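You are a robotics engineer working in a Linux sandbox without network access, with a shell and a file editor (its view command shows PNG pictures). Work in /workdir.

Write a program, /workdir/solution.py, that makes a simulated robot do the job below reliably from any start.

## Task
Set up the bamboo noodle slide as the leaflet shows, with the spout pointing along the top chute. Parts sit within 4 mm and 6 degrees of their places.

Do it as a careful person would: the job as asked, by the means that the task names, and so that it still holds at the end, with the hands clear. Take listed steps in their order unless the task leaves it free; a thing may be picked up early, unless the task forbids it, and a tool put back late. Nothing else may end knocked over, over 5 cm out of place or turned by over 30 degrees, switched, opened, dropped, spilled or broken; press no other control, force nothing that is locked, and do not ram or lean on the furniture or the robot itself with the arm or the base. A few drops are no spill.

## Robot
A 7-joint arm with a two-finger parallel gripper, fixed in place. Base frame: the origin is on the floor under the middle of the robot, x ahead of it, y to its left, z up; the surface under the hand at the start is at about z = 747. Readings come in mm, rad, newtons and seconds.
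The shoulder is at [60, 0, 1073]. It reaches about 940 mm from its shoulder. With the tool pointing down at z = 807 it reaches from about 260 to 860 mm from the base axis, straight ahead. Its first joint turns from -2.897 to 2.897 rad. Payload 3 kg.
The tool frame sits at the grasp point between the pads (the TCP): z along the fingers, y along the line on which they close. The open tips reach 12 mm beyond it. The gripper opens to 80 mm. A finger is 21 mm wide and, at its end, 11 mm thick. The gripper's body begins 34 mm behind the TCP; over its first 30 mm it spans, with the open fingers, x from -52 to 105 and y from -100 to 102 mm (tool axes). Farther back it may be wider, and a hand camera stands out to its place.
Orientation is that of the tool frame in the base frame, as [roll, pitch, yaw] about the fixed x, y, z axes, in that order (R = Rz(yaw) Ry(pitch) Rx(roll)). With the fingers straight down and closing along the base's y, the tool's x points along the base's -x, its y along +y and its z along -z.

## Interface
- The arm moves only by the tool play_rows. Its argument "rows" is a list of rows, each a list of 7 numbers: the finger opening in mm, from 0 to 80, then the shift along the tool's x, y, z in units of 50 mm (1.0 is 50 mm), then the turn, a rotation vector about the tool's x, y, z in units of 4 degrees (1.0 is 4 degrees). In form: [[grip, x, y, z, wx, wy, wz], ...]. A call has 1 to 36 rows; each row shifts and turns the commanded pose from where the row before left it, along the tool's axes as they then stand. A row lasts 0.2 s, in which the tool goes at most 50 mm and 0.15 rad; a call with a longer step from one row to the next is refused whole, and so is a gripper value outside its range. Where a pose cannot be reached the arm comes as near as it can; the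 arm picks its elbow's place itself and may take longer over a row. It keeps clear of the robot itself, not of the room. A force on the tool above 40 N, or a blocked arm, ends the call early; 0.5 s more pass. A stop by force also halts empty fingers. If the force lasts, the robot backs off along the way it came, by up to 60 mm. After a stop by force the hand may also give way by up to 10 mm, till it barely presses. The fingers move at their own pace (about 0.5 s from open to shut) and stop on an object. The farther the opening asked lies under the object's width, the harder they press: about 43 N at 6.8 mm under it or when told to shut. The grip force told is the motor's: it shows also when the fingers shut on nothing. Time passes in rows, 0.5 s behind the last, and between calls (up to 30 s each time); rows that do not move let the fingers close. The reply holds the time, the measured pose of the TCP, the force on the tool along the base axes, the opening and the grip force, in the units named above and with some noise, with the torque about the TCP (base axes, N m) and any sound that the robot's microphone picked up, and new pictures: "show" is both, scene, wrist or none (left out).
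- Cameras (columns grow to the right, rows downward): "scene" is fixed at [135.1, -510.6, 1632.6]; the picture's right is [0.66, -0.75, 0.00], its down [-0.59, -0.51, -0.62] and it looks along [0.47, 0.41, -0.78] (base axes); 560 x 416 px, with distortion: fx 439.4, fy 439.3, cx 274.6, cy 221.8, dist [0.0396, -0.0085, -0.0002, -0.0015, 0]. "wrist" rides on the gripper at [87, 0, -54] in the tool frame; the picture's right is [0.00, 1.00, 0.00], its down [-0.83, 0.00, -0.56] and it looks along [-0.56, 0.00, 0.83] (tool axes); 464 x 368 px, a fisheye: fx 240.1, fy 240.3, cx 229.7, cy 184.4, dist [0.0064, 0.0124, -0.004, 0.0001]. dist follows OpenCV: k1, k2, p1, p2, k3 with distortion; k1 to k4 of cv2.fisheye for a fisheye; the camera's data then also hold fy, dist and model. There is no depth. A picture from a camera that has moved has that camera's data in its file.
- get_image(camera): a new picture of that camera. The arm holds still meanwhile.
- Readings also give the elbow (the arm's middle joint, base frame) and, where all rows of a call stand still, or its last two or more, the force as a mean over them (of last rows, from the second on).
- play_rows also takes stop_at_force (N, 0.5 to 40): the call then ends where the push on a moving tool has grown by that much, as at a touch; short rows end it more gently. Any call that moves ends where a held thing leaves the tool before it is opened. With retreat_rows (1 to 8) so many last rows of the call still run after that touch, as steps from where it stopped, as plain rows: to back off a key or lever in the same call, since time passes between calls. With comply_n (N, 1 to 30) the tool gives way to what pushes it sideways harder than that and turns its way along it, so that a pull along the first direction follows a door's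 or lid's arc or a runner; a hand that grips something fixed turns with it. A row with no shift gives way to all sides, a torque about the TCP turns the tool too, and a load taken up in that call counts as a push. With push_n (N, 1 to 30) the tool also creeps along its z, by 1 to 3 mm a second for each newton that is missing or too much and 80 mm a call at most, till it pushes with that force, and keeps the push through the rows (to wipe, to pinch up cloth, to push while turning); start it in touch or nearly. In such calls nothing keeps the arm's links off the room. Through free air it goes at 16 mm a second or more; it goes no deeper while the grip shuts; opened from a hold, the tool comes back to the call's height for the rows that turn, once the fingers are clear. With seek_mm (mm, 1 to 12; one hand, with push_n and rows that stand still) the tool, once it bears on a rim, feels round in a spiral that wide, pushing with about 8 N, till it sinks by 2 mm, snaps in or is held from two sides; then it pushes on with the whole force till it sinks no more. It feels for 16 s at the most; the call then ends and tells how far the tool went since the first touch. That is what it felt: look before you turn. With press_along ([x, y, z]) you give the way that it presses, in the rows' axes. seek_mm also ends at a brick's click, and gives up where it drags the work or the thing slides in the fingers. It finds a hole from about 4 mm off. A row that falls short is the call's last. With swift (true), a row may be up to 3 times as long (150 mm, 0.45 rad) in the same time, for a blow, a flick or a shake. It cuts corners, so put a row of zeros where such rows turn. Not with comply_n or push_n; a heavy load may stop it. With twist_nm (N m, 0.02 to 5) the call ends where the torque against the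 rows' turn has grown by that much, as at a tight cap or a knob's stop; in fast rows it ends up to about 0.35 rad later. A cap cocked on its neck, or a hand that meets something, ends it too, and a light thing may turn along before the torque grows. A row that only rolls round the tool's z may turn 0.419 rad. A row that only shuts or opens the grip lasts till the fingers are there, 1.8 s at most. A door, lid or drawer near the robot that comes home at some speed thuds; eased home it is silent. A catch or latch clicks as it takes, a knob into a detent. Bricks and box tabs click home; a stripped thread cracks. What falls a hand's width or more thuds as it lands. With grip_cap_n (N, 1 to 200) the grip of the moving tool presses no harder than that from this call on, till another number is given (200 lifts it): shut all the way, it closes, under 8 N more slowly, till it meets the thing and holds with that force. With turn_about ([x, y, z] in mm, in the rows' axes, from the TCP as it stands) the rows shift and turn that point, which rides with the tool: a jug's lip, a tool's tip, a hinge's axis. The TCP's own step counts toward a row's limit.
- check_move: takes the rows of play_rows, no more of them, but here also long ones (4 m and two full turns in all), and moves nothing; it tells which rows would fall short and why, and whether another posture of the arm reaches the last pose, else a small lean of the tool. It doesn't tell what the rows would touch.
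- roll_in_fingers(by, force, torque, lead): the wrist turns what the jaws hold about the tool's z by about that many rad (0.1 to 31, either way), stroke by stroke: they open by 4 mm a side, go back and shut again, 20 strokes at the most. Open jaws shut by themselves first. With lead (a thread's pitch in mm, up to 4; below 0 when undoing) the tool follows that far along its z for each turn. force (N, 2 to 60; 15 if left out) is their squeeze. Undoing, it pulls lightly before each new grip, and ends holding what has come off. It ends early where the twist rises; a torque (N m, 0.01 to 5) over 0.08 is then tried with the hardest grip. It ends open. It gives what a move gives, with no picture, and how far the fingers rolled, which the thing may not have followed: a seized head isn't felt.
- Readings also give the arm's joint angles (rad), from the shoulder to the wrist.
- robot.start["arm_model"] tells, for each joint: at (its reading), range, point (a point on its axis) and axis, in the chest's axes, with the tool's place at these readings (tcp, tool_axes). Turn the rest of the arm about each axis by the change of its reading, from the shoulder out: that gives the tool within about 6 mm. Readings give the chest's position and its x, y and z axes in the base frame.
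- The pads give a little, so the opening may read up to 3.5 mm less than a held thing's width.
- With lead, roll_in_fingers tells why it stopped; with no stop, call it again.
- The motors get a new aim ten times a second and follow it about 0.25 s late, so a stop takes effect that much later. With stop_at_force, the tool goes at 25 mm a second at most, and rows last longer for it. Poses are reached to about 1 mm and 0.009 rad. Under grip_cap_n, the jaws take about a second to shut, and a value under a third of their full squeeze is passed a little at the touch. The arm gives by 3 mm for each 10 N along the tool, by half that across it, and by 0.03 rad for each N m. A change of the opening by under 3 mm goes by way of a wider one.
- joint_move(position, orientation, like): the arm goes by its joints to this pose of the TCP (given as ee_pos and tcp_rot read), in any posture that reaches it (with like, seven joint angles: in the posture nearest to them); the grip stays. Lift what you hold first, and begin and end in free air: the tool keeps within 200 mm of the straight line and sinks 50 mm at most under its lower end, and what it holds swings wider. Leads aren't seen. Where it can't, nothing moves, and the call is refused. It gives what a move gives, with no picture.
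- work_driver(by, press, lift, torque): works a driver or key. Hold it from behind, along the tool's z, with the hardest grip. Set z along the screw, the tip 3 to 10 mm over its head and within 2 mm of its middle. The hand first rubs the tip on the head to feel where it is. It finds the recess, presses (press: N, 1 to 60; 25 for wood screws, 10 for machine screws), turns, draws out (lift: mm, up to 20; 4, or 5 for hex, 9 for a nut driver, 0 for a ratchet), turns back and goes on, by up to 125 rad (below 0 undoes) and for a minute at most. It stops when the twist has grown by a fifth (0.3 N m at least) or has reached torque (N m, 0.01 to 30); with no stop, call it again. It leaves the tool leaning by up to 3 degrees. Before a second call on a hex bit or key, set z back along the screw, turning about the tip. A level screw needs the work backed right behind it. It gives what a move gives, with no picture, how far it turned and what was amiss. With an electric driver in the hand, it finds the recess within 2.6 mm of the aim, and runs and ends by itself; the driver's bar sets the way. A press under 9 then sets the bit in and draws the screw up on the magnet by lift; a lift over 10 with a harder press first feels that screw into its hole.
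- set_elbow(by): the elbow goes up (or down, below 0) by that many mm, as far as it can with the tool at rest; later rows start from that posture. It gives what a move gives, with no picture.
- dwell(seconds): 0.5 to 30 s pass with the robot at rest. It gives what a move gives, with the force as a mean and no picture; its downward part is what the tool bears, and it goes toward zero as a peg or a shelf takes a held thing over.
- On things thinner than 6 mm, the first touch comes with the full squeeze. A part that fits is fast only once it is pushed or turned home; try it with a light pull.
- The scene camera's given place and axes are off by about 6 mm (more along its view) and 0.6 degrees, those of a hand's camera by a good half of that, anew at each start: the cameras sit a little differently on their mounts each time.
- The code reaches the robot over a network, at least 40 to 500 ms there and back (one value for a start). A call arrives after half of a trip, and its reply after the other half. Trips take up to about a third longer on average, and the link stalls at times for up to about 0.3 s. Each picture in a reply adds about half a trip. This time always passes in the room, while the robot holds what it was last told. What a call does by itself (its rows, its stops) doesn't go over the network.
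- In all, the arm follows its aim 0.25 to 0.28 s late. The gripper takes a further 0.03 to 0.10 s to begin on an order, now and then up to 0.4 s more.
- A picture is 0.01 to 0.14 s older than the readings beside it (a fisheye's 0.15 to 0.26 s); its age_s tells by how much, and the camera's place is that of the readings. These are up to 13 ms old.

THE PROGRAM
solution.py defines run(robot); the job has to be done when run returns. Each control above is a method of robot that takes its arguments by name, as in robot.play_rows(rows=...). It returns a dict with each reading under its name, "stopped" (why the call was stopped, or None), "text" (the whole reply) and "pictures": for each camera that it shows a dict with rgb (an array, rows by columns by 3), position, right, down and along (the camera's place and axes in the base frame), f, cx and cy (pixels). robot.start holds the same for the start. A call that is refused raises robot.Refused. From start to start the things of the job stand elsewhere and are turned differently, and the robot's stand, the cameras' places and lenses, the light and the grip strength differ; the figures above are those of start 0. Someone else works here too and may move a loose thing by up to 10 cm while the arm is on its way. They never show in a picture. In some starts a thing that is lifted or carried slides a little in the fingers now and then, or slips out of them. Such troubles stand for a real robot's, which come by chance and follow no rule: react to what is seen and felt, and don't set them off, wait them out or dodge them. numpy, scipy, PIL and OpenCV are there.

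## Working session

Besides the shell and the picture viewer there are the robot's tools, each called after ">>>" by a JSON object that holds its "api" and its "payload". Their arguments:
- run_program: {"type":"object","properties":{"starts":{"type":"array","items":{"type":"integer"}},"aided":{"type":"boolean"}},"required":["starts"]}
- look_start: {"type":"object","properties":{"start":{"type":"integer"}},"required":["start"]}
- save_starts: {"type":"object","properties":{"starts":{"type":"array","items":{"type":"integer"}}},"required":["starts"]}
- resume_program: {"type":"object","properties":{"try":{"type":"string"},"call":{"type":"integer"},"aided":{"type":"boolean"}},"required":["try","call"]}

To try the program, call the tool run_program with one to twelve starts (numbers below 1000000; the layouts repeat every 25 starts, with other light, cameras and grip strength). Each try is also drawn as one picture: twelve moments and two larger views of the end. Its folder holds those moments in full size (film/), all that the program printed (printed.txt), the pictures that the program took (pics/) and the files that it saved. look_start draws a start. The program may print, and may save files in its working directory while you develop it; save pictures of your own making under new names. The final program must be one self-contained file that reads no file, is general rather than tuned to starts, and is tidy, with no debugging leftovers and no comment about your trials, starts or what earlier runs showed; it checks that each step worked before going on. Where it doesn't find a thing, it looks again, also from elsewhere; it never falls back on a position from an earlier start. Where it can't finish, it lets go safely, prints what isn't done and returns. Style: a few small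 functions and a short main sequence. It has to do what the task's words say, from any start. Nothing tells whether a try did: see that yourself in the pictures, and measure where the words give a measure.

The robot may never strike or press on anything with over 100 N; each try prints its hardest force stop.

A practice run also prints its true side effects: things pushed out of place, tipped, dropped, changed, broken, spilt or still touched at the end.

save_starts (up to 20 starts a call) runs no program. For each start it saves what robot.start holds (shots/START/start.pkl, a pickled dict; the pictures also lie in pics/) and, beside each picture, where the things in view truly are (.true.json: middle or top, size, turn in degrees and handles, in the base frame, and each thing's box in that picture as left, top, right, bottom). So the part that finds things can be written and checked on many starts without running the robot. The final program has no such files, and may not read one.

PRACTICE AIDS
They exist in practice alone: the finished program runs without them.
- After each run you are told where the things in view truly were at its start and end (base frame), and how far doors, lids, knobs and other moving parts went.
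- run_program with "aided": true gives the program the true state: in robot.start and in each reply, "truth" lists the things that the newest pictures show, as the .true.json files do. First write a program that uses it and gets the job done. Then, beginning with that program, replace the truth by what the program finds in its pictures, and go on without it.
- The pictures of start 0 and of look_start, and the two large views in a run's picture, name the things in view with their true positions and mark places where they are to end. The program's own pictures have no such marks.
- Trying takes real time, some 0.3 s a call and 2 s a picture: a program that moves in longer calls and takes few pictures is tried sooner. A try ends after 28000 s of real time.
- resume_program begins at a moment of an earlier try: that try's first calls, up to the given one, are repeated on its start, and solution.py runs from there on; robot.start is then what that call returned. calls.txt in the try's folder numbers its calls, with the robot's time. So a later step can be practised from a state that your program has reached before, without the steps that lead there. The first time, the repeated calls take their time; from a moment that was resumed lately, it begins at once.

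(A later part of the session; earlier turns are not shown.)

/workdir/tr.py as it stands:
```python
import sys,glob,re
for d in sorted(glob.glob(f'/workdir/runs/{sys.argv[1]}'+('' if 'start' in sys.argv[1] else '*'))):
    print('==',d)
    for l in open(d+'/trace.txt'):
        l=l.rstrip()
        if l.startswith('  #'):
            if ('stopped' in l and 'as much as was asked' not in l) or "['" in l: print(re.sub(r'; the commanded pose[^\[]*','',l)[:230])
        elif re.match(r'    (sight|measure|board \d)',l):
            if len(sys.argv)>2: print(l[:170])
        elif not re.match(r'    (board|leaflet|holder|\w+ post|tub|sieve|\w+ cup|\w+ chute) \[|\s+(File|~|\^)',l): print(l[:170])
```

>>> {"api": "run_program", "payload": {"starts": [110,111,112,113,114,115,116,117,118,119], "aided": true}}

```text
start 110: the program ran to its end; ended at 1162 s after 424 calls; force stops 0; side effects: none; picture: runs/035_start110/film.png
truly, at the start (base frame, mm): socket board middle [355.0, 444.0, 760.0], turned -41.0 degrees; shortest bamboo post middle [426.0, 735.0, 782.0], turned 122.0 degrees; shortest bamboo post middle [623.0, 590.0, 782.0], turned 135.0 degrees; short bamboo post middle [497.0, 560.0, 809.0], turned -44.0 degrees; short bamboo post middle [617.0, 442.0, 809.0], turned -44.0 degrees; tall bamboo post middle [377.0, 677.0, 832.0], turned -44.0 degrees; tall bamboo post middle [537.0, 521.0, 832.0], turned -44.0 degrees; tallest bamboo post middle [457.0, 599.0, 857.0], turned -44.0 degrees; long bamboo chute middle [187.0, 642.0, 777.0], turned 48.0 degrees; short bamboo chute middle [77.0, 793.0, 776.0], turned 28.0 degrees; long bamboo chute middle [152.0, 719.0, 777.0], turned -132.0 degrees; bamboo dipping cup middle [762.0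, 324.0, 774.0], turned 47.0 degrees; bamboo dipping cup middle [632.0, 33.0, 774.0], turned 41.0 degrees; bamboo spout cup middle [541.0, 217.0, 786.0], turned 72.0 degrees; small cedar tub middle [782.0, 136.0, 772.0], turned 118.0 degrees; woven noodle sieve middle [643.0, 291.0, 768.0], turned -41.0 degrees
truly, at the end (base frame, mm): socket board middle [355.0, 444.0, 760.0], turned -41.0 degrees; shortest bamboo post middle [384.0, 326.0, 790.0], turned -138.0 degrees; shortest bamboo post middle [294.0, 405.0, 790.0], turned 15.0 degrees; short bamboo post middle [507.0, 397.0, 813.0], turned -66.0 degrees; short bamboo post middle [454.0, 337.0, 813.0], turned -15.0 degrees; tall bamboo post middle [449.0, 461.0, 836.0], turned -63.0 degrees; tall bamboo post middle [359.0, 540.0, 836.0], turned -32.0 degrees; tallest bamboo post middle [276.0, 612.0, 861.0], turned -34.0 degrees; long bamboo chute middle [405.0, 500.0, 935.0], turned -41.0 degrees; short bamboo chute middle [481.0, 368.0, 888.0], turned -131.0 degrees; long bamboo chute middle [339.0, 366.0, 843.0], turned 139.0 degrees; bamboo dipping cup middle [342.0, 459.0, 782.0], turned 48.0 degrees; bamboo dipping cup middle [401.0, 406.0, 782.0], turned 136.0 degrees; bamboo spout cup middle [291.0, 599.0, 994.0], turned -41.0 degrees; small cedar tub middle [226.0, 485.0, 780.0], turned 179.0 degrees; woven noodle sieve middle [228.0, 485.0, 798.0], turned 0.0 degrees
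Trying again: dropped on purpose
Trying again: dropped on purpose
Trying again: dropped on purpose
Trying again: dropped on purpose
The slide is set up.
cpu 152

start 111: the program ran to its end; ended at 473 s after 160 calls; force stops 0; side effects: slide low0 on the floor; picture: runs/035_start111/film.png
truly, at the start (base frame, mm): socket board middle [317.0, 389.0, 760.0], turned -45.0 degrees; shortest bamboo post middle [360.0, 789.0, 782.0], turned 176.0 degrees; shortest bamboo post middle [522.0, 566.0, 782.0], turned -168.0 degrees; short bamboo post middle [450.0, 520.0, 809.0], turned -49.0 degrees; short bamboo post middle [560.0, 393.0, 809.0], turned -49.0 degrees; tall bamboo post middle [339.0, 646.0, 832.0], turned -49.0 degrees; tall bamboo post middle [486.0, 477.0, 832.0], turned -49.0 degrees; tallest bamboo post middle [413.0, 562.0, 857.0], turned -49.0 degrees; long bamboo chute middle [153.0, 609.0, 777.0], turned 46.0 degrees; short bamboo chute middle [87.0, 655.0, 776.0], turned -139.0 degrees; long bamboo chute middle [77.0, 843.0, 777.0], turned -108.0 degrees; bamboo dipping cup middle [649.0, -32.0, 774.0], turned -16.0 degrees; bamboo dipping cup middle [653.0, 116.0, 774.0], turned -104.0 degrees; bamboo spout cup middle [744.0, 205.0, 786.0], turned 98.0 degrees; small cedar tub middle [506.0, 164.0, 772.0], turned 14.0 degrees; woven noodle sieve middle [655.0, 344.0, 768.0], turned -45.0 degrees
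truly, at the end (base frame, mm): socket board middle [317.0, 389.0, 760.0], turned -45.0 degrees; shortest bamboo post middle [522.0, 566.0, 782.0], turned -168.0 degrees; short bamboo post middle [450.0, 520.0, 809.0], turned -49.0 degrees; short bamboo post middle [560.0, 393.0, 809.0], turned -49.0 degrees; tall bamboo post middle [339.0, 646.0, 832.0], turned -49.0 degrees; tall bamboo post middle [486.0, 477.0, 832.0], turned -49.0 degrees; tallest bamboo post middle [413.0, 562.0, 857.0], turned -49.0 degrees; long bamboo chute middle [153.0, 609.0, 777.0], turned 46.0 degrees; short bamboo chute middle [87.0, 655.0, 776.0], turned -139.0 degrees; long bamboo chute middle [77.0, 843.0, 777.0], turned -108.0 degrees; bamboo dipping cup middle [362.0, 348.0, 782.0], turned 65.0 degrees; bamboo dipping cup middle [304.0, 405.0, 782.0], turned -120.0 degrees; bamboo spout cup middle [744.0, 205.0, 786.0], turned 98.0 degrees; small cedar tub middle [190.0, 438.0, 780.0], turned 66.0 degrees; woven noodle sieve middle [190.0, 437.0, 798.0], turned 13.0 degrees; post holder middle [450.0, 520.0, 757.0], turned -49.0 degrees
Trying again: dropped on purpose
Trying again: dropped on purpose
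Stopped: the shortest post wasn't found. Not set up: shortest post, shortest post, short post, short post, tall post, tall post, tallest post, long chute, short chute, long chute, spout cup.
cpu 115

start 112: the program ran to its end; ended at 832 s after 345 calls; force stops 0; side effects: none; picture: runs/035_start112/film.png
truly, at the start (base frame, mm): socket board middle [394.0, 399.0, 760.0], turned -48.0 degrees; shortest bamboo post middle [632.0, 561.0, 782.0], turned -24.0 degrees; shortest bamboo post middle [536.0, 717.0, 782.0], turned -8.0 degrees; short bamboo post middle [527.0, 519.0, 809.0], turned -47.0 degrees; short bamboo post middle [641.0, 396.0, 809.0], turned -47.0 degrees; tall bamboo post middle [413.0, 642.0, 832.0], turned -47.0 degrees; tall bamboo post middle [565.0, 478.0, 832.0], turned -47.0 degrees; tallest bamboo post middle [489.0, 560.0, 857.0], turned -47.0 degrees; long bamboo chute middle [226.0, 609.0, 777.0], turned 47.0 degrees; short bamboo chute middle [171.0, 692.0, 776.0], turned -142.0 degrees; long bamboo chute middle [143.0, 793.0, 777.0], turned -142.0 degrees; bamboo dipping cup middle [662.0, 20.0, 774.0], turned 144.0 degrees; bamboo dipping cup middle [680.0, 231.0, 774.0], turned 36.0 degrees; bamboo spout cup middle [854.0, 181.0, 786.0], turned -97.0 degrees; small cedar tub middle [591.0, 131.0, 772.0], turned 59.0 degrees; woven noodle sieve middle [776.0, 63.0, 768.0], turned -52.0 degrees
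truly, at the end (base frame, mm): socket board middle [394.0, 399.0, 760.0], turned -48.0 degrees; shortest bamboo post middle [328.0, 367.0, 790.0], turned -174.0 degrees; shortest bamboo post middle [408.0, 278.0, 790.0], turned 22.0 degrees; short bamboo post middle [539.0, 335.0, 813.0], turned 163.0 degrees; short bamboo post middle [479.0, 281.0, 813.0], turned -18.0 degrees; tall bamboo post middle [409.0, 493.0, 836.0], turned -37.0 degrees; tall bamboo post middle [489.0, 405.0, 836.0], turned -47.0 degrees; tallest bamboo post middle [336.0, 576.0, 861.0], turned -34.0 degrees; long bamboo chute middle [450.0, 449.0, 935.0], turned -48.0 degrees; short bamboo chute middle [509.0, 307.0, 888.0], turned -138.0 degrees; long bamboo chute middle [367.0, 323.0, 843.0], turned 132.0 degrees; bamboo dipping cup middle [436.0, 356.0, 782.0], turned 67.0 degrees; bamboo dipping cup middle [382.0, 415.0, 782.0], turned 41.0 degrees; bamboo spout cup middle [348.0, 562.0, 994.0], turned -48.0 degrees; small cedar tub middle [270.0, 455.0, 780.0], turned 108.0 degrees; woven noodle sieve middle [269.0, 455.0, 798.0], turned 11.0 degrees
Trying again: dropped on purpose
Trying again: dropped on purpose
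Trying again: dropped on purpose
Trying again: dropped on purpose
The slide is set up.
cpu 115

start 113: the program ran to its end; ended at 1233 s after 408 calls; force stops 1, the hardest at 44 N; side effects: slide chute2 on the floor; picture: runs/035_start113/film.png
truly, at the start (base frame, mm): socket board middle [399.0, 415.0, 760.0], turned -49.0 degrees; shortest bamboo post middle [617.0, 523.0, 782.0], turned 93.0 degrees; shortest bamboo post middle [492.0, 683.0, 782.0], turned -46.0 degrees; short bamboo post middle [532.0, 532.0, 809.0], turned -45.0 degrees; short bamboo post middle [651.0, 413.0, 809.0], turned -45.0 degrees; tall bamboo post middle [413.0, 651.0, 832.0], turned -45.0 degrees; tall bamboo post middle [571.0, 492.0, 832.0], turned -45.0 degrees; tallest bamboo post middle [492.0, 571.0, 857.0], turned -45.0 degrees; long bamboo chute middle [254.0, 641.0, 777.0], turned 45.0 degrees; short bamboo chute middle [218.0, 716.0, 776.0], turned -127.0 degrees; long bamboo chute middle [99.0, 749.0, 777.0], turned -136.0 degrees; bamboo dipping cup middle [887.0, 155.0, 774.0], turned 159.0 degrees; bamboo dipping cup middle [605.0, 234.0, 774.0], turned 43.0 degrees; bamboo spout cup middle [590.0, 117.0, 786.0], turned -122.0 degrees; small cedar tub middle [658.0, 35.0, 772.0], turned 136.0 degrees; woven noodle sieve middle [737.0, 175.0, 768.0], turned -125.0 degrees
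truly, at the end (base frame, mm): socket board middle [399.0, 415.0, 760.0], turned -49.0 degrees; shortest bamboo post middle [411.0, 293.0, 790.0], turned -49.0 degrees; shortest bamboo post middle [333.0, 384.0, 790.0], turned -6.0 degrees; short bamboo post middle [543.0, 348.0, 813.0], turned -23.0 degrees; short bamboo post middle [482.0, 295.0, 813.0], turned -45.0 degrees; tall bamboo post middle [494.0, 419.0, 836.0], turned -80.0 degrees; tall bamboo post middle [416.0, 510.0, 836.0], turned 49.0 degrees; tallest bamboo post middle [344.0, 593.0, 861.0], turned -35.0 degrees; long bamboo chute middle [255.0, 641.0, 777.0], turned 48.0 degrees; short bamboo chute middle [218.0, 716.0, 776.0], turned -127.0 degrees; bamboo dipping cup middle [389.0, 433.0, 782.0], turned -31.0 degrees; bamboo dipping cup middle [440.0, 371.0, 782.0], turned 74.0 degrees; bamboo spout cup middle [590.0, 117.0, 786.0], turned -122.0 degrees; small cedar tub middle [277.0, 474.0, 780.0], turned -164.0 degrees; woven noodle sieve middle [276.0, 473.0, 798.0], turned -75.0 degrees; post holder middle [531.0, 531.0, 757.0], turned -45.0 degrees
Trying again: dropped on purpose
Trying again: stopped in row 21: the force on the tool passed its limit at 44 N (the readings are from after the stop); the commanded pose is now the measured one
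Trying again: dropped on purpose
Trying again: the long chute isn't where it was
Trying again: dropped on purpose
Stopped: the long chute wasn't found. Not set up: long chute, short chute, long chute, spout cup.
cpu 717

start 114: the program ran to its end; ended at 782 s after 328 calls; force stops 0; side effects: none; picture: runs/035_start114/film.png
truly, at the start (base frame, mm): socket board middle [384.0, 445.0, 760.0], turned -47.0 degrees; shortest bamboo post middle [548.0, 614.0, 782.0], turned -155.0 degrees; shortest bamboo post middle [732.0, 385.0, 782.0], turned 64.0 degrees; short bamboo post middle [496.0, 567.0, 809.0], turned -45.0 degrees; short bamboo post middle [615.0, 448.0, 809.0], turned -45.0 degrees; tall bamboo post middle [378.0, 686.0, 832.0], turned -45.0 degrees; tall bamboo post middle [536.0, 527.0, 832.0], turned -45.0 degrees; tallest bamboo post middle [457.0, 607.0, 857.0], turned -45.0 degrees; long bamboo chute middle [198.0, 641.0, 777.0], turned 51.0 degrees; short bamboo chute middle [135.0, 717.0, 776.0], turned -138.0 degrees; long bamboo chute middle [76.0, 827.0, 777.0], turned 47.0 degrees; bamboo dipping cup middle [836.0, 201.0, 774.0], turned 97.0 degrees; bamboo dipping cup middle [634.0, 1.0, 774.0], turned 67.0 degrees; bamboo spout cup middle [690.0, 86.0, 786.0], turned 36.0 degrees; small cedar tub middle [543.0, 177.0, 772.0], turned 153.0 degrees; woven noodle sieve middle [657.0, 290.0, 768.0], turned 19.0 degrees
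truly, at the end (base frame, mm): socket board middle [384.0, 445.0, 760.0], turned -47.0 degrees; shortest bamboo post middle [401.0, 324.0, 790.0], turned -164.0 degrees; shortest bamboo post middle [319.0, 411.0, 790.0], turned 124.0 degrees; short bamboo post middle [530.0, 383.0, 813.0], turned -84.0 degrees; short bamboo post middle [472.0, 329.0, 813.0], turned -44.0 degrees; tall bamboo post middle [479.0, 452.0, 836.0], turned -64.0 degrees; tall bamboo post middle [397.0, 540.0, 836.0], turned -33.0 degrees; tallest bamboo post middle [322.0, 620.0, 861.0], turned -34.0 degrees; long bamboo chute middle [439.0, 495.0, 935.0], turned -47.0 degrees; short bamboo chute middle [501.0, 356.0, 888.0], turned -137.0 degrees; long bamboo chute middle [360.0, 368.0, 843.0], turned 133.0 degrees; bamboo dipping cup middle [373.0, 460.0, 782.0], turned -173.0 degrees; bamboo dipping cup middle [427.0, 402.0, 782.0], turned -149.0 degrees; bamboo spout cup middle [334.0, 606.0, 994.0], turned -47.0 degrees; small cedar tub middle [259.0, 498.0, 780.0], turned -154.0 degrees; woven noodle sieve middle [259.0, 498.0, 798.0], turned 61.0 degrees
Trying again: dropped on purpose
Trying again: dropped on purpose
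Trying again: dropped on purpose
Trying again: dropped on purpose
The slide is set up.
cpu 94

start 115: the program ran to its end; ended at 1095 s after 424 calls; force stops 0; side effects: none; picture: runs/035_start115/film.png
truly, at the start (base frame, mm): socket board middle [439.0, 418.0, 760.0], turned -46.0 degrees; shortest bamboo post middle [415.0, 808.0, 782.0], turned -67.0 degrees; shortest bamboo post middle [740.0, 399.0, 782.0], turned -169.0 degrees; short bamboo post middle [553.0, 586.0, 809.0], turned -43.0 degrees; short bamboo post middle [676.0, 472.0, 809.0], turned -43.0 degrees; tall bamboo post middle [430.0, 701.0, 832.0], turned -43.0 degrees; tall bamboo post middle [594.0, 548.0, 832.0], turned -43.0 degrees; tallest bamboo post middle [512.0, 625.0, 857.0], turned -43.0 degrees; long bamboo chute middle [88.0, 809.0, 777.0], turned 43.0 degrees; short bamboo chute middle [217.0, 649.0, 776.0], turned -124.0 degrees; long bamboo chute middle [207.0, 823.0, 777.0], turned -136.0 degrees; bamboo dipping cup middle [760.0, 55.0, 774.0], turned -137.0 degrees; bamboo dipping cup middle [784.0, 159.0, 774.0], turned -28.0 degrees; bamboo spout cup middle [853.0, 288.0, 786.0], turned -125.0 degrees; small cedar tub middle [613.0, 184.0, 772.0], turned -132.0 degrees; woven noodle sieve middle [711.0, 301.0, 768.0], turned -45.0 degrees
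truly, at the end (base frame, mm): socket board middle [439.0, 418.0, 760.0], turned -46.0 degrees; shortest bamboo post middle [457.0, 297.0, 790.0], turned 24.0 degrees; shortest bamboo post middle [375.0, 384.0, 790.0], turned -132.0 degrees; short bamboo post middle [585.0, 358.0, 813.0], turned 167.0 degrees; short bamboo post middle [528.0, 303.0, 813.0], turned -13.0 degrees; tall bamboo post middle [535.0, 426.0, 836.0], turned -163.0 degrees; tall bamboo post middle [451.0, 513.0, 836.0], turned -42.0 degrees; tallest bamboo post middle [375.0, 593.0, 861.0], turned -32.0 degrees; long bamboo chute middle [493.0, 470.0, 935.0], turned -46.0 degrees; short bamboo chute middle [557.0, 329.0, 888.0], turned -136.0 degrees; long bamboo chute middle [415.0, 341.0, 843.0], turned 134.0 degrees; bamboo dipping cup middle [483.0, 377.0, 782.0], turned -127.0 degrees; bamboo dipping cup middle [427.0, 433.0, 782.0], turned -18.0 degrees; bamboo spout cup middle [388.0, 579.0, 994.0], turned -46.0 degrees; small cedar tub middle [314.0, 470.0, 780.0], turned -97.0 degrees; woven noodle sieve middle [314.0, 469.0, 798.0], turned -16.0 degrees
Trying again: dropped on purpose
Trying again: dropped on purpose
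Trying again: no free way to the tall post
Trying again: dropped on purpose
Trying again: the long chute isn't where it was
Trying again: dropped on purpose
Trying again: stopped in row 8: the held thing left the tool; the commanded pose is now the measured one
Trying again: stopped in row 1: the held thing left the tool; the commanded pose is now the measured one
The slide is set up.
cpu 156

start 116: the program ran to its end; ended at 1566 s after 568 calls; force stops 0; side effects: none; picture: runs/035_start116/film.png
truly, at the start (base frame, mm): socket board middle [522.0, -47.0, 760.0], turned -92.0 degrees; shortest bamboo post middle [811.0, 7.0, 782.0], turned -89.0 degrees; shortest bamboo post middle [835.0, -71.0, 782.0], turned -29.0 degrees; short bamboo post middle [694.0, -50.0, 809.0], turned -91.0 degrees; short bamboo post middle [692.0, -218.0, 809.0], turned -91.0 degrees; tall bamboo post middle [697.0, 118.0, 832.0], turned -91.0 degrees; tall bamboo post middle [694.0, -106.0, 832.0], turned -91.0 degrees; tallest bamboo post middle [695.0, 6.0, 857.0], turned -91.0 degrees; long bamboo chute middle [541.0, 222.0, 777.0], turned 2.0 degrees; short bamboo chute middle [527.0, 319.0, 776.0], turned -6.0 degrees; long bamboo chute middle [631.0, 454.0, 777.0], turned 179.0 degrees; bamboo dipping cup middle [551.0, -600.0, 774.0], turned 96.0 degrees; bamboo dipping cup middle [490.0, -445.0, 774.0], turned 78.0 degrees; bamboo spout cup middle [683.0, -532.0, 786.0], turned 108.0 degrees; small cedar tub middle [506.0, -341.0, 772.0], turned -87.0 degrees; woven noodle sieve middle [716.0, -376.0, 768.0], turned -16.0 degrees
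truly, at the end (base frame, mm): socket board middle [522.0, -47.0, 760.0], turned -92.0 degrees; shortest bamboo post middle [453.0, -26.0, 790.0], turned -169.0 degrees; shortest bamboo post middle [449.0, -146.0, 790.0], turned -36.0 degrees; short bamboo post middle [583.0, -194.0, 813.0], turned -160.0 degrees; short bamboo post middle [503.0, -192.0, 813.0], turned -11.0 degrees; tall bamboo post middle [595.0, -110.0, 836.0], turned -110.0 degrees; tall bamboo post middle [599.0, 10.0, 836.0], turned -52.0 degrees; tallest bamboo post middle [603.0, 120.0, 861.0], turned 61.0 degrees; long bamboo chute middle [597.0, -51.0, 935.0], turned -92.0 degrees; short bamboo chute middle [544.0, -193.0, 888.0], turned 178.0 degrees; long bamboo chute middle [451.0, -85.0, 843.0], turned 88.0 degrees; bamboo dipping cup middle [523.0, -107.0, 782.0], turned 117.0 degrees; bamboo dipping cup middle [526.0, -28.0, 782.0], turned 119.0 degrees; bamboo spout cup middle [603.0, 101.0, 994.0], turned -91.0 degrees; small cedar tub middle [471.0, 78.0, 780.0], turned -38.0 degrees; woven noodle sieve middle [471.0, 79.0, 798.0], turned 26.0 degrees
Trying again: stopped in row 10: the held thing left the tool; the commanded pose is now the measured one
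Trying again: dropped on purpose
Trying again: dropped on purpose
Trying again: the short post isn't where it was
Trying again: stopped in row 2: the held thing left the tool; the commanded pose is now the measured one
Trying again: stopped in row 4: the held thing left the tool; the commanded pose is now the measured one
Trying again: dropped on purpose
Trying again: dropped on purpose
The slide is set up.
cpu 311

start 117: the program ran to its end; ended at 1025 s after 359 calls; force stops 0; side effects: none; picture: runs/035_start117/film.png
truly, at the start (base frame, mm): socket board middle [618.0, 140.0, 760.0], turned -84.0 degrees; shortest bamboo post middle [819.0, 471.0, 782.0], turned -116.0 degrees; shortest bamboo post middle [878.0, 133.0, 782.0], turned -115.0 degrees; short bamboo post middle [816.0, 148.0, 809.0], turned -90.0 degrees; short bamboo post middle [814.0, -20.0, 809.0], turned -90.0 degrees; tall bamboo post middle [817.0, 316.0, 832.0], turned -90.0 degrees; tall bamboo post middle [815.0, 92.0, 832.0], turned -90.0 degrees; tallest bamboo post middle [816.0, 204.0, 857.0], turned -90.0 degrees; long bamboo chute middle [634.0, 415.0, 777.0], turned 1.0 degrees; short bamboo chute middle [630.0, 514.0, 776.0], turned -180.0 degrees; long bamboo chute middle [712.0, 621.0, 777.0], turned 7.0 degrees; bamboo dipping cup middle [517.0, -196.0, 774.0], turned 172.0 degrees; bamboo dipping cup middle [697.0, -362.0, 774.0], turned 7.0 degrees; bamboo spout cup middle [795.0, -307.0, 786.0], turned -119.0 degrees; small cedar tub middle [616.0, -152.0, 772.0], turned -93.0 degrees; woven noodle sieve middle [755.0, -159.0, 768.0], turned 5.0 degrees
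truly, at the end (base frame, mm): socket board middle [618.0, 140.0, 760.0], turned -84.0 degrees; shortest bamboo post middle [546.0, 153.0, 790.0], turned -46.0 degrees; shortest bamboo post middle [559.0, 33.0, 790.0], turned -61.0 degrees; short bamboo post middle [698.0, 3.0, 813.0], turned 0.0 degrees; short bamboo post middle [618.0, -6.0, 813.0], turned -90.0 degrees; tall bamboo post middle [699.0, 88.0, 836.0], turned 160.0 degrees; tall bamboo post middle [686.0, 208.0, 836.0], turned -90.0 degrees; tallest bamboo post middle [815.0, 317.0, 857.0], turned -79.0 degrees; long bamboo chute middle [686.0, 255.0, 805.0], turned -30.0 degrees; short bamboo chute middle [618.0, -222.0, 776.0], turned 25.0 degrees; long bamboo chute middle [515.0, 122.0, 795.0], turned 151.0 degrees; bamboo dipping cup middle [617.0, 160.0, 782.0], turned -178.0 degrees; bamboo dipping cup middle [627.0, 80.0, 782.0], turned 68.0 degrees; bamboo spout cup middle [572.0, 518.0, 786.0], turned -92.0 degrees; small cedar tub middle [549.0, 258.0, 780.0], turned -41.0 degrees; woven noodle sieve middle [547.0, 257.0, 798.0], turned 48.0 degrees
Trying again: dropped on purpose
Trying again: dropped on purpose
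Trying again: dropped on purpose
Trying again: dropped on purpose
Stopped: no way to move the long chute. Not set up: tallest post, long chute, short chute, long chute, spout cup.
cpu 354

start 118: the program ran to its end; ended at 655 s after 275 calls; force stops 0; side effects: none; picture: runs/035_start118/film.png
truly, at the start (base frame, mm): socket board middle [360.0, 451.0, 760.0], turned -42.0 degrees; shortest bamboo post middle [392.0, 755.0, 782.0], turned 21.0 degrees; shortest bamboo post middle [556.0, 638.0, 782.0], turned -32.0 degrees; short bamboo post middle [496.0, 567.0, 809.0], turned -45.0 degrees; short bamboo post middle [615.0, 448.0, 809.0], turned -45.0 degrees; tall bamboo post middle [378.0, 686.0, 832.0], turned -45.0 degrees; tall bamboo post middle [536.0, 528.0, 832.0], turned -45.0 degrees; tallest bamboo post middle [457.0, 607.0, 857.0], turned -45.0 degrees; long bamboo chute middle [231.0, 676.0, 777.0], turned 46.0 degrees; short bamboo chute middle [147.0, 699.0, 776.0], turned -135.0 degrees; long bamboo chute middle [15.0, 776.0, 777.0], turned -174.0 degrees; bamboo dipping cup middle [635.0, 199.0, 774.0], turned 135.0 degrees; bamboo dipping cup middle [740.0, 137.0, 774.0], turned -137.0 degrees; bamboo spout cup middle [767.0, 240.0, 786.0], turned 32.0 degrees; small cedar tub middle [505.0, 182.0, 772.0], turned 140.0 degrees; woven noodle sieve middle [664.0, 339.0, 768.0], turned -146.0 degrees
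truly, at the end (base frame, mm): socket board middle [360.0, 451.0, 760.0], turned -42.0 degrees; shortest bamboo post middle [388.0, 332.0, 790.0], turned 121.0 degrees; short bamboo post middle [511.0, 403.0, 813.0], turned -105.0 degrees; short bamboo post middle [458.0, 343.0, 813.0], turned -15.0 degrees; tall bamboo post middle [365.0, 547.0, 836.0], turned 171.0 degrees; tall bamboo post middle [455.0, 467.0, 836.0], turned -44.0 degrees; tallest bamboo post middle [283.0, 621.0, 861.0], turned -33.0 degrees; long bamboo chute middle [411.0, 506.0, 935.0], turned -42.0 degrees; short bamboo chute middle [484.0, 373.0, 888.0], turned -132.0 degrees; long bamboo chute middle [342.0, 373.0, 843.0], turned 138.0 degrees; bamboo dipping cup middle [347.0, 466.0, 782.0], turned 145.0 degrees; bamboo dipping cup middle [407.0, 413.0, 782.0], turned -97.0 degrees; bamboo spout cup middle [298.0, 608.0, 994.0], turned -41.0 degrees; small cedar tub middle [231.0, 494.0, 780.0], turned -168.0 degrees; woven noodle sieve middle [230.0, 493.0, 798.0], turned -83.0 degrees; post holder middle [496.0, 567.0, 757.0], turned -45.0 degrees
Trying again: stopped in row 25: the held thing left the tool; the commanded pose is now the measured one
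The slide is set up.
cpu 84

start 119: the program ran to its end; ended at 767 s after 274 calls; force stops 0; side effects: none; picture: runs/035_start119/film.png
truly, at the start (base frame, mm): socket board middle [354.0, 436.0, 760.0], turned -47.0 degrees; shortest bamboo post middle [446.0, 760.0, 782.0], turned 0.0 degrees; shortest bamboo post middle [529.0, 672.0, 782.0], turned 52.0 degrees; short bamboo post middle [477.0, 582.0, 809.0], turned -44.0 degrees; short bamboo post middle [598.0, 466.0, 809.0], turned -44.0 degrees; tall bamboo post middle [355.0, 699.0, 832.0], turned -44.0 degrees; tall bamboo post middle [517.0, 544.0, 832.0], turned -44.0 degrees; tallest bamboo post middle [436.0, 621.0, 857.0], turned -44.0 degrees; long bamboo chute middle [211.0, 657.0, 777.0], turned 44.0 degrees; short bamboo chute middle [183.0, 767.0, 776.0], turned -149.0 degrees; long bamboo chute middle [27.0, 827.0, 777.0], turned 29.0 degrees; bamboo dipping cup middle [611.0, 136.0, 774.0], turned 27.0 degrees; bamboo dipping cup middle [808.0, 195.0, 774.0], turned 109.0 degrees; bamboo spout cup middle [675.0, 38.0, 786.0], turned -88.0 degrees; small cedar tub middle [513.0, 192.0, 772.0], turned -56.0 degrees; woven noodle sieve middle [684.0, 271.0, 768.0], turned 69.0 degrees
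truly, at the end (base frame, mm): socket board middle [354.0, 436.0, 760.0], turned -47.0 degrees; shortest bamboo post middle [289.0, 403.0, 790.0], turned 160.0 degrees; shortest bamboo post middle [370.0, 315.0, 790.0], turned -128.0 degrees; short bamboo post middle [500.0, 374.0, 813.0], turned 176.0 degrees; short bamboo post middle [441.0, 319.0, 813.0], turned -4.0 degrees; tall bamboo post middle [449.0, 443.0, 836.0], turned -83.0 degrees; tall bamboo post middle [368.0, 531.0, 836.0], turned -23.0 degrees; tallest bamboo post middle [294.0, 612.0, 861.0], turned -32.0 degrees; long bamboo chute middle [409.0, 487.0, 935.0], turned -48.0 degrees; short bamboo chute middle [470.0, 347.0, 888.0], turned -137.0 degrees; long bamboo chute middle [329.0, 360.0, 843.0], turned 133.0 degrees; bamboo dipping cup middle [396.0, 394.0, 782.0], turned 108.0 degrees; bamboo dipping cup middle [342.0, 453.0, 782.0], turned 119.0 degrees; bamboo spout cup middle [306.0, 598.0, 994.0], turned -47.0 degrees; small cedar tub middle [230.0, 491.0, 780.0], turned -5.0 degrees; woven noodle sieve middle [229.0, 490.0, 798.0], turned 108.0 degrees
The slide is set up.
cpu 80
```

```bash
cd /workdir && python tr.py 035_start113 | tail -70
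```

```text
  #346 n3  [143.  733.6 986.6] F [-0.8  0.4  0.4] w 80.1 pic176  ['stops so far: 1, the hardest at 44 N']
  #347 n22  [ 54.8 743.3 987.7] F [ 0.1 -0.2 -0.2] w 80.1   ['stops so far: 1, the hardest at 44 N']
  #348 n3  [ 55.8 743.6 987.7] F [ 0.6  0.5 -0.2] w 80.1 pic177  ['stops so far: 1, the hardest at 44 N']
FIND #348 long chute found [-465   48   -1] est-true [-1.4 -0.5 -0.4] tilt 0.0/0 yaw -0.3
CARRY #348 long chute [-465   48   -1] to [ 40 -70  66] gap 20 pick [145. -24.] place [ 94. -24.] cost 7.5
  #349 n36  [165.9 832.  855. ] F [-0.3 -0.9  0.8] w 69.8   ['stops so far: 1, the hardest at 44 N']
  #350 n3  [166.  832.3 854.3] F [-0.7 -0.1  0. ] w 69.8 pic178  ['stops so far: 1, the hardest at 44 N']
  #351 n3  [166.8 834.3 826.4] F [ 0.   0.1 -0.4] w 69.8 pic179  ['stops so far: 1, the hardest at 44 N']
  #352 n9 {'stop_at_force': 8} [168.5 833.9 799.2] F [0.4 0.1 1. ] w 69.8 pic180  ['stops so far: 1, the hardest at 44 N']
  #353 n1  [168.9 834.  798.8] F [ 0.9 -0.7 -0.6] w 48.8   ['stops so far: 1, the hardest at 44 N']
  #354 n4  [170.  833.6 828.9] F [-0.2  0.  -0.3] w 48.8   ['stops so far: 1, the hardest at 44 N']
  #355 n14  [180.8 555.8 941.6] F [-0.2  0.9  0.2] w 48.8   ['stops so far: 1, the hardest at 44 N']
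DROP long chute 14 of 29 foot height 166
  #356 n1  [181.1 555.9 941.5] F [ 1.  -0.2 -0.9] w 57.0   ['stops so far: 1, the hardest at 44 N']
  #357 n2  [181.1 555.9 941.4] F [-0.1 -0.8 -0.5] w 57.0   ['heard: thud, thud', 'stops so far: 1, the hardest at 44 N']
  #358 n1  [181.1 555.9 941.4] F [-0.5  0.2 -0.1] w 0.0   ['stops so far: 1, the hardest at 44 N']
MISHAP dropped on purpose (last fit 1.00/156)
  #359 n4  [180.6 555.3 983.6] F [ 0.  -0.1  0.9] w 0.0   ['stops so far: 1, the hardest at 44 N']
  #360 n20  [121.2 484.6 985.3] F [-0.2  0.7 -0.7] w 80.0   ['stops so far: 1, the hardest at 44 N']
  #361 n3  [121.5 484.4 987. ] F [-0.3  0.7  0.1] w 80.0 pic181  ['stops so far: 1, the hardest at 44 N']
  #362 n12  [171.7 506.5 987.1] F [-0.3  0.1 -0.3] w 80.0   ['stops so far: 1, the hardest at 44 N']
  #363 n3  [172.6 505.8 987. ] F [-0.9  0.1  0.7] w 80.0 pic182  ['stops so far: 1, the hardest at 44 N']
  #364 n22  [ 87.1 527.3 984.9] F [-0.6  0.3  0.2] w 80.0   ['stops so far: 1, the hardest at 44 N']
  #365 n3  [ 87.5 527.2 986.8] F [1.  0.3 1.3] w 80.0 pic183  ['stops so far: 1, the hardest at 44 N']
FIND #365 long chute lost [([-264, 39, 30], 0), ([-1137, -886, -722], 90)] [-261 -140  166] est-true [-123.4 -113.6  164.5] tilt 24.0/0 yaw 162.0
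  #366 n14  [ 137.4  700.1 1047.5] F [-0.5 -0.7  0.6] w 80.0   ['stops so far: 1, the hardest at 44 N']
  #367 n3  [ 136.3  698.9 1047.1] F [-0.1 -0.3 -0.3] w 80.0 pic184  ['stops so far: 1, the hardest at 44 N']
  #368 n12  [ 296.3  697.6 1047. ] F [ 0.   0.3 -0.3] w 80.0   ['stops so far: 1, the hardest at 44 N']
  #369 n3  [ 296.1  697.6 1047. ] F [ 0.3 -0.6 -0.8] w 80.0 pic185  ['stops so far: 1, the hardest at 44 N']
  #370 n17  [ 267.9  723.3 1047.6] F [-0.4  0.   0.2] w 80.0   ['stops so far: 1, the hardest at 44 N']
  #371 n3  [ 268.   723.4 1047.7] F [0.4 0.3 0.6] w 80.0 pic186  ['stops so far: 1, the hardest at 44 N']
  #372 n9  [ 456.1  577.2 1046.6] F [ 0.1 -0.9  0.4] w 80.0   ['stops so far: 1, the hardest at 44 N']
  #373 n3  [ 454.   578.3 1047. ] F [ 0.2 -0.6  0.6] w 80.0 pic187  ['stops so far: 1, the hardest at 44 N']
  #374 n8  [ 617.1  438.6 1046.9] F [ 0.1 -0.3 -0.4] w 80.0   ['stops so far: 1, the hardest at 44 N']
  #375 n3  [ 619.3  440.8 1046.2] F [ 0.6 -0.3 -0.5] w 80.0 pic188  ['stops so far: 1, the hardest at 44 N']
  #376 n7  [ 574.8  441.5 1046.9] F [0.4 0.  0.3] w 80.0   ['stops so far: 1, the hardest at 44 N']
  #377 n3  [ 571.9  440.6 1048.1] F [0.1 0.8 0.2] w 80.0 pic189  ['stops so far: 1, the hardest at 44 N']
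  #378 n11  [ 697.2  240.4 1046.7] F [-0.4  0.   0.6] w 80.0   ['stops so far: 1, the hardest at 44 N']
  #379 n3  [ 697.2  240.4 1046.6] F [-0.2 -0.5  0.1] w 80.0 pic190  ['stops so far: 1, the hardest at 44 N']
  #380 n13  [ 643.5   99.3 1048.2] F [-0.8  0.  -0.1] w 80.0   ['stops so far: 1, the hardest at 44 N']
  #381 n3  [ 643.5   99.5 1047.2] F [ 0.1 -0.4 -0.6] w 80.0 pic191  ['stops so far: 1, the hardest at 44 N']
  #382 n13  [323.7 227.7 983.8] F [-0.3 -0.6 -0.4] w 80.0   ['stops so far: 1, the hardest at 44 N']
  #383 n3  [322.7 228.8 987.8] F [0.4 0.  0.3] w 80.0 pic192  ['stops so far: 1, the hardest at 44 N']
  #384 n12  [376.6 212.8 989.6] F [ 0.  -0.7 -0.9] w 80.0   ['stops so far: 1, the hardest at 44 N']
  #385 n3  [375.4 212.5 987.3] F [0.6 0.6 0.4] w 80.0 pic193  ['stops so far: 1, the hardest at 44 N']
  #386 n22  [324.  283.2 987. ] F [-0.8  0.7  0.7] w 80.0   ['stops so far: 1, the hardest at 44 N']
  #387 n3  [323.8 283.5 986.8] F [ 0.4 -0.5 -0.2] w 80.0 pic194  ['stops so far: 1, the hardest at 44 N']
FIND #387 long chute lost [([-265, 39, 30], 0), ([-1140, -884, -722], 90)] [-262 -139  166] est-true [-123.4 -113.6  164.5] tilt 24.0/0 yaw 162.0
  #388 n23  [ 773.8   64.9 1045.9] F [-1.2  0.4 -0.2] w 80.0   ['stops so far: 1, the hardest at 44 N']
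  #389 n3  [ 775.2   63.8 1047. ] F [-0.5  0.4  0.6] w 80.0 pic195  ['stops so far: 1, the hardest at 44 N']
  #390 n22  [ 690.4  428.1 1047. ] F [ 0.2  0.2 -0.6] w 80.0   ['stops so far: 1, the hardest at 44 N']
  #391 n3  [ 690.1  428.8 1047.2] F [-0.2  0.5  0.3] w 80.0 pic196  ['stops so far: 1, the hardest at 44 N']
  #392 n26  [ 393.3  420.2 1049.6] F [ 0.2  0.1 -0.8] w 80.0   ['stops so far: 1, the hardest at 44 N']
  #393 n3  [ 392.5  421.3 1047.9] F [ 0.4  0.8 -0.2] w 80.0 pic197  ['stops so far: 1, the hardest at 44 N']
  #394 n16  [ 511.2  571.8 1048.8] F [-0.1 -0.1 -0.5] w 80.0   ['stops so far: 1, the hardest at 44 N']
  #395 n3  [ 513.6  571.3 1047.3] F [ 0.  -0.3  0.6] w 80.0 pic198  ['stops so far: 1, the hardest at 44 N']
  #396 n14  [ 134.7  741.1 1049.1] F [-1.   0.  -0.4] w 80.0   ['stops so far: 1, the hardest at 44 N']
  #397 n3  [ 134.2  739.3 1047.3] F [ 0.6  0.  -0.6] w 80.0 pic199  ['stops so far: 1, the hardest at 44 N']
  #398 n8  [-108.2  747.6 1044.4] F [0.2 0.3 0.2] w 80.0   ['stops so far: 1, the hardest at 44 N']
  #399 n3  [-108.   745.1 1046.1] F [ 0.1 -0.6  1.5] w 80.0 pic200  ['stops so far: 1, the hardest at 44 N']
  #400 n26  [ 191.8  639.  1045.7] F [0. 0. 0.] w 80.0   ['stops so far: 1, the hardest at 44 N']
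  #401 n3  [ 194.   641.4 1046.9] F [0.  0.  0.2] w 80.0 pic201  ['stops so far: 1, the hardest at 44 N']
  #402 n24  [347.3 201.2 985.3] F [-0.3 -0.3  0.6] w 80.0   ['stops so far: 1, the hardest at 44 N']
  #403 n3  [347.4 201.7 986.3] F [-1.2 -0.8  0.2] w 80.0 pic202  ['stops so far: 1, the hardest at 44 N']
  #404 n12  [398.8 180.3 987.6] F [ 0.3 -0.8  0.4] w 80.0   ['stops so far: 1, the hardest at 44 N']
  #405 n3  [398.8 180.5 986.6] F [-0.1 -0.2 -0.6] w 80.0 pic203  ['stops so far: 1, the hardest at 44 N']
  #406 n22  [356.1 257.  986. ] F [0.3 0.2 0.3] w 80.0   ['stops so far: 1, the hardest at 44 N']
  #407 n3  [354.8 256.6 986.1] F [0.2 0.1 0.2] w 80.0 pic204  ['stops so far: 1, the hardest at 44 N']
FIND #407 long chute lost [([-265, 39, 30], 0), ([-1139, -885, -722], 90)] [-262 -139  166] est-true [-123.4 -113.6  164.5] tilt 24.0/0 yaw 162.0
  #408 n4  [ 355.4  256.8 1026.2] F [ 0.1 -1.2 -0.1] w 80.0   ['stops so far: 1, the hardest at 44 N']
```

```bash
cd /workdir && python tr.py 035_start117 | tail -50; python tr.py 035_start111 | tail -20
```

```text
    insert True [ 0.1 -0.8 -0.3]
CARRY #75 shortest post [-308  235    0] to [-20 -70   8] gap 8 pick [176. -40.] place [-99. -40.] cost 9.8
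    insert True [ 0.2  0.5 -0.5]
CARRY #89 tall post [ 69 192   4] to [360 -40   0] gap 17 pick [20. 12.] place [ 0. 12.] cost 0.6
    insert True [ 0.3  0.4 -0.4]
CARRY #102 short post [ 12 197   4] to [480 -80   0] gap 13 pick [26. 24.] place [130.  24.] cost 2.5
    insert True [ 0.7  0.9 -0.5]
CARRY #116 shortest post [ 34 257   0] to [100 -70   8] gap 17 pick [57. 24.] place [113.  24.] cost 2.5
    insert True [-0.8  1.  -0.6]
CARRY #131 short post [179 179   4] to [145 -15   8] gap 30 pick [-2.  0.] place [-3. -0.] cost 0.0
    insert True [ 1.  -0.1 -0.7]
CARRY #145 short post [481 -80   0] to [145  65   8] gap 18 pick [-10.  -0.] place [-14.  -0.] cost 0.0
    insert True [ 0.5  0.7 -0.6]
CARRY #158 tall post [-153  216    4] to [60 75  8] gap 30 pick [134. -33.] place [ 39. -33.] cost 4.6
    insert True [ 0.2 -0.2 -0.8]
CARRY #171 tall post [359 -41   0] to [-60  75   8] gap 19 pick [-0. -0.] place [ 9. -0.] cost 0.0
    insert True [ 0.8  0.1 -0.1]
CARRY #184 tallest post [-42 203   4] to [-170   75    8] gap 30 pick [ 1. 12.] place [ 1. 12.] cost 0.6
    insert True [ 0.6  1.3 -0.4]
CARRY #198 long chute [-467  144    0] to [ 40 -70  66] gap 18 pick [-36.  24.] place [94. 24.] cost 9.7
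    insert True [ 0.7 -0.4 -0.9]
CARRY #212 short chute [-370   52    0] to [145  25 112] gap 30 pick [-39.   0.] place [ 6. -0.] cost 0.0
    insert True [ 1.   0.2 -0.9]
CARRY #227 long chute [-273   44    0] to [  0  75 158] gap 14 pick [-36. -12.] place [-102.  -12.] cost 7.8
DROP long chute 5 of 19 foot height 182
  #235 n1  [559.6 414.8 981.9] F [-0.3 -0.2 -0.6] w 57.3   ['heard: thud']
MISHAP dropped on purpose (last fit 1.01/182)
FIND #244 long chute found [-272   43   -1] est-true [-0.6 -0.8 -0.5] tilt 0.0/0 yaw -0.4
CARRY #244 long chute [-272   43   -1] to [  0  75 158] gap 15 pick [147. -24.] place [ 84. -24.] cost 12.5
DROP long chute 14 of 19 foot height 242
MISHAP dropped on purpose (last fit 1.02/151)
FIND #265 long chute found [-97  68  81] est-true [ 0.5 -1.  -0.6] tilt 139.7/139 yaw 0.4
CARRY #265 short chute [145  25 112] to [-400    0    0] gap 30 pick [ 6. -0.] place [45. -0.] cost 0.0
DROP short chute 14 of 21 foot height 242
MISHAP dropped on purpose (last fit 0.85/215)
FIND #282 short chute found [-378  171   26] est-true [-0.1 -1.1  0.5] tilt 90.7/90 yaw -0.1
CARRY #282 long chute [ 40 -70  66] to [-360  -40    0] gap 30 pick [-93. -12.] place [ 45. -12.] cost 0.6
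DROP long chute 9 of 28 foot height 242
  #290 n1  [ 568.3  153.  1038.7] F [ 0.6 -0.2 -0.2] w 54.3   ['heard: thud']
MISHAP dropped on purpose (last fit 0.95/152)
FIND #299 long chute found [-17 -84  39] est-true [-1.6  0.6 -1.1] tilt 73.5/74 yaw -0.4
CARRY #299 short chute [-379  171   26] lying to [416 -64  25] gap 30 pick [11. 12.] place [180.  12.] cost 4.6
    insert True [ 0.8 -0.4  0.2]
FIND #318 short chute found [416 -63  24] est-true [-1.4 -0.1 -1. ] tilt 90.6/90 yaw -0.7
CARRY #318 short chute [416 -63  24] lying to [360 -40   0] gap 7 pick [89. 41.] place [-41. -50.] cost 2.0
    insert True [ 0.3  0.3 -1.1]
CARRY #332 tallest post [-170   75    8] to [-153  217    4] gap 30 pick [ 1. 24.] place [-2. 24.] cost 2.5
    insert True [-0.6  0.9  0.3]
CARRY #345 spout cup [447 139   0] to [-400    0    0] gap 30 pick [23. 12.] place [-15.  12.] cost 0.6
    insert True [-0.2  0.2  0. ]
SURVEY mount [ 1.9 -2.2 -1.4 -0.   0.3  0. ] [-0.1 -0.2] est-true [ 0.4 -1.2 -0.7] tilt 0.0/0 yaw 0.2
CARRY #22 tub [292 -26   0] to [-125  -55    8] gap 28 pick [1. 0.] place [ 3. -0.] cost 0.0
    insert True [ 0.5  0.5 -0.6]
CARRY #35 sieve [272 205   0] to [-125  -55   30] gap 24 pick [-17.   0.] place [ 5. -0.] cost 0.0
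    insert True [ 0.5  0.2 -0.6]
CARRY #48 dipping cup [431  41   0] to [-20   3   8] gap 19 pick [5. 0.] place [-28.  -0.] cost 0.0
DROP dipping cup 16 of 17 foot height 92
MISHAP dropped on purpose (last fit 0.87/166)
FIND #65 dipping cup found [ 5 16 26] est-true [ 1.3 -1.2 -0.2] tilt 0.0/0
CARRY #65 dipping cup [ 5 16 26] to [-20   3   8] gap 19 pick [ 10. -12.] place [-18. -12.] cost 0.6
    insert True [-0.4  0.4 -0.3]
CARRY #78 dipping cup [532 -66   0] to [60  3  8] gap 24 pick [-2.  0.] place [31. -0.] cost 0.0
    insert True [ 0.4  0.2 -0.3]
CARRY #91 shortest post [-250  314    0] to [-20 -70   8] gap 14 pick [130. -33.] place [-59. -33.] cost 7.6
DROP shortest post 40 of 42 foot height 144
  #100 n1  [254.  353.4 942.2] F [-0.2 -1.3 -0.4] w 32.9   ['heard: thud, thud, thud']
MISHAP dropped on purpose (last fit 0.73/138)
FIND #113 shortest post lost [([309, 854, -734], 90), ([20, 271, 35], 0)] [-12 -61 144] est-true [-264.1 -212.8  143. ] tilt 13.3/0
FIND #135 shortest post lost [([309, 854, -734], 90), ([19, 271, 35], 0)] [-12 -61 144] est-true [-264.1 -212.8  143. ] tilt 13.3/0
FIND #159 shortest post lost [([308, 853, -734], 90), ([19, 270, 35], 0)] [-12 -62 144] est-true [-264.1 -212.8  143. ] tilt 13.3/0
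```

```bash
cd /workdir && sed -i "s/or \"\['\" in l:/or (\"['\" in l and 'heard' in l):/" tr.py && python tr.py 035_start113 | grep -v "insert True" | cut -c1-200; grep -n -B14 -A6 "passed its limit" runs/035_start113/trace.txt | cut -c1-200 | head -50
```

```text
== /workdir/runs/035_start113
SURVEY mount [ 1.8 -0.6  1.   0.4 -0.2  0.1] [-0.2 -0.3] est-true [-0.5  0.7 -0.7] tilt 0.0/0 yaw -0.1
CARRY #22 tub [457 -53   0] to [-125  -55    8] gap 30 pick [ 3. -0.] place [ 6. -0.] cost 0.0
CARRY #35 sieve [402  97   0] to [-125  -55   30] gap 18 pick [ 1. -0.] place [ 7. -0.] cost 0.0
CARRY #49 dipping cup [516 196   0] to [-20   3   8] gap 21 pick [ 1. 24.] place [133.  24.] cost 2.5
CARRY #64 dipping cup [272  37   0] to [60  3  8] gap 22 pick [20. -0.] place [31. -0.] cost 0.0
CARRY #78 tallest post [-57 173   4] to [440 120   0] gap 30 pick [1. 0.] place [ 0. -0.] cost 0.0
CARRY #92 shortest post [-141  245    0] to [-20 -70   8] gap 14 pick [-104.  -33.] place [-58. -33.] cost 7.6
CARRY #106 tall post [ 54 181   4] to [480   0   0] gap 27 pick [-1. -0.] place [ 0. -0.] cost 0.0
DROP tall post 5 of 18 foot height 145
  #114 n1  [ 592.5  468.4 1030.4] F [-0.2 -0.1  0.2] w 33.2   ['heard: thud']
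MISHAP dropped on purpose (last fit 0.75/190)
FIND #123 tall post found [-179  166  -20] est-true [ -5.7   8.9 -23.8] tilt 0.0/0
CARRY #123 shortest post [ 61 235   0] to [100 -70   8] gap 11 pick [121.   0.] place [-15.  -0.] cost 0.0
  #124 n31  [566.1 490.6 924.1] F [ 0.7 -0.4 -2.2] w 48.0  stopped in row 21: the force on the tool passed its limit at 44 N (the readings are from after the stop)['stops so far: 1, the hardest at 44 
MISHAP stopped in row 21: the force on the tool passed its limit at 44 N (the readings are from after the stop); the commanded pose is now the measured one (last fit 0.27
FIND #147 tall post found [ 82 213  12] est-true [-0.4  0.1 -0. ] tilt 89.3/90
FIND #153 shortest post found [-48 205  13] est-true [-0.4  1.4  0. ] tilt 90.1/90
CARRY #153 short post [ -1 177   4] to [-360 -120    0] gap 30 pick [6. 0.] place [10. -0.] cost 0.0
CARRY #169 tall post [ 82 213  12] lying to [471   0  13] gap 5 pick [36. 15.] place [93. 14.] cost 7.6
FIND #191 tall post found [472  -1  13] est-true [-0.2  1.4 -0.8] tilt 90.2/90
CARRY #191 tall post [472  -1  13] lying to [480   0   0] gap 10 pick [ 87. -46.] place [110.  44.] cost 8.3
CARRY #204 tall post [-170  164    4] to [320 120   0] gap 30 pick [3. 0.] place [-20.  -0.] cost 0.0
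DROP tall post 17 of 21 foot height 95
  #212 n1  [620.5 254.7 978.4] F [-0.2  0.   0.3] w 32.9   ['heard: thud', 'stops so far: 1, the hardest at 44 N']
MISHAP dropped on purpose (last fit 0.77/186)
FIND #221 tall post found [265  60   0] est-true [ 0.  -0.5  0.2] tilt 0.0/0
CARRY #221 shortest post [-49 205  13] lying to [486 -72  13] gap 7 pick [17. -0.] place [-60.  -0.] cost 4.4
FIND #243 shortest post found [485 -71  13] est-true [-0.7  0.6 -0.1] tilt 90.3/90
CARRY #243 shortest post [485 -71  13] lying to [440 -80   0] gap 7 pick [-58. -50.] place [91. 40.] cost 6.8
CARRY #257 shortest post [440 -80   0] to [100 -70   8] gap 18 pick [140. -12.] place [ -5. -12.] cost 0.6
CARRY #270 short post [166 188   4] to [145 -15   8] gap 30 pick [-2. -0.] place [-1. -0.] cost 0.0
CARRY #286 short post [-360 -121    0] to [145  65   8] gap 20 pick [10. -0.] place [38. -0.] cost 0.0
CARRY #300 tall post [266  60   0] to [60 75  8] gap 30 pick [ -2. -12.] place [  1. -12.] cost 0.6
CARRY #313 tall post [480  -2   0] to [-60  75   8] gap 18 pick [ 10. -12.] place [  0. -12.] cost 0.6
CARRY #326 tallest post [441 120   0] to [-170   75    8] gap 30 pick [ 0. -0.] place [ 1. -0.] cost 0.0
CARRY #339 long chute [-447   -6    0] to [ 40 -70  66] gap 30 pick [144. -12.] place [ 94. -12.] cost 5.6
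MISHAP the long chute isn't where it was (last fit 0.07/289)
FIND #348 long chute found [-465   48   -1] est-true [-1.4 -0.5 -0.4] tilt 0.0/0 yaw -0.3
CARRY #348 long chute [-465   48   -1] to [ 40 -70  66] gap 20 pick [145. -24.] place [ 94. -24.] cost 7.5
DROP long chute 14 of 29 foot height 166
  #357 n2  [181.1 555.9 941.4] F [-0.1 -0.8 -0.5] w 57.0   ['heard: thud, thud', 'stops so far: 1, the hardest at 44 N']
MISHAP dropped on purpose (last fit 1.00/156)
FIND #365 long chute lost [([-264, 39, 30], 0), ([-1137, -886, -722], 90)] [-261 -140  166] est-true [-123.4 -113.6  164.5] tilt 24.0/0 yaw 162.0
FIND #387 long chute lost [([-265, 39, 30], 0), ([-1140, -884, -722], 90)] [-262 -139  166] est-true [-123.4 -113.6  164.5] tilt 24.0/0 yaw 162.0
FIND #407 long chute lost [([-265, 39, 30], 0), ([-1139, -885, -722], 90)] [-262 -139  166] est-true [-123.4 -113.6  164.5] tilt 24.0/0 yaw 162.0
216-  #114 n1  [ 592.5  468.4 1030.4] F [-0.2 -0.1  0.2] w 33.2   ['heard: thud']
217-  #115 n2  [ 592.5  468.4 1030.3] F [-0.6 -0.6 -1.1] w 33.2   
218-  #116 n1  [ 592.5  468.4 1030.3] F [ 0.3  0.1 -0.6] w 0.0   
219-MISHAP dropped on purpose (last fit 0.75/190)
220-  #117 n5  [ 592.2  466.5 1068.6] F [-0.8  0.1  0.3] w 0.0   
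221-  #118 n4  [555.5 440.9 986.9] F [0.4 0.6 1.1] w 80.2   
222-  #119 n3  [556.2 440.4 986.7] F [ 0.2  0.9 -0.5] w 80.2 pic60  
223-  #120 n12  [610.9 426.  984.9] F [ 0.2 -0.4 -0.2] w 80.2   
224-  #121 n3  [610.9 426.1 986.3] F [0.5 0.1 0.4] w 80.2 pic61  
225-  #122 n22  [556.4 495.5 986.8] F [ 0.5  0.2 -0.2] w 80.2   
226-  #123 n3  [556.3 495.6 986.8] F [-0.4 -0.2  0.3] w 80.2 pic62  
227-    board 0.98/676 [-0.1  0.1  0.1 -0.3  0.1 -0. ] est-true [-0.4  0.7 -0.7] tilt 0.0/0 yaw -0.1
228-FIND #123 tall post found [-179  166  -20] est-true [ -5.7   8.9 -23.8] tilt 0.0/0
229-CARRY #123 shortest post [ 61 235   0] to [100 -70   8] gap 11 pick [121.   0.] place [-15.  -0.] cost 0.0
230:  #124 n31  [566.1 490.6 924.1] F [ 0.7 -0.4 -2.2] w 48.0  stopped in row 21: the force on the tool passed its limit at 44 N (the readings are from after the stop); the commanded pose is now the m
231:MISHAP stopped in row 21: the force on the tool passed its limit at 44 N (the readings are from after the stop); the commanded pose is now the measured one (last fit 0.27/527)
232-  #125 n4  [564.  491.1 966.8] F [0.2 0.1 0.7] w 48.0   ['stops so far: 1, the hardest at 44 N']
233-  #126 n16  [ 136.4  697.4 1053. ] F [0.3 0.1 0.1] w 80.1   ['stops so far: 1, the hardest at 44 N']
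234-  #127 n3  [ 136.4  698.  1048.1] F [ 0.   0.1 -0.4] w 80.1 pic63  ['stops so far: 1, the hardest at 44 N']
235-  #128 n12  [ 298.6  697.  1045.9] F [-0.6  0.  -0.1] w 80.1   ['stops so far: 1, the hardest at 44 N']
236-  #129 n3  [ 298.5  698.8 1046. ] F [0.6 0.1 0. ] w 80.1 pic64  ['stops so far: 1, the hardest at 44 N']
237-  #130 n17  [ 267.2  723.4 1047.6] F [ 0.4  0.1 -0.2] w 80.1   ['stops so far: 1, the hardest at 44 N']
```

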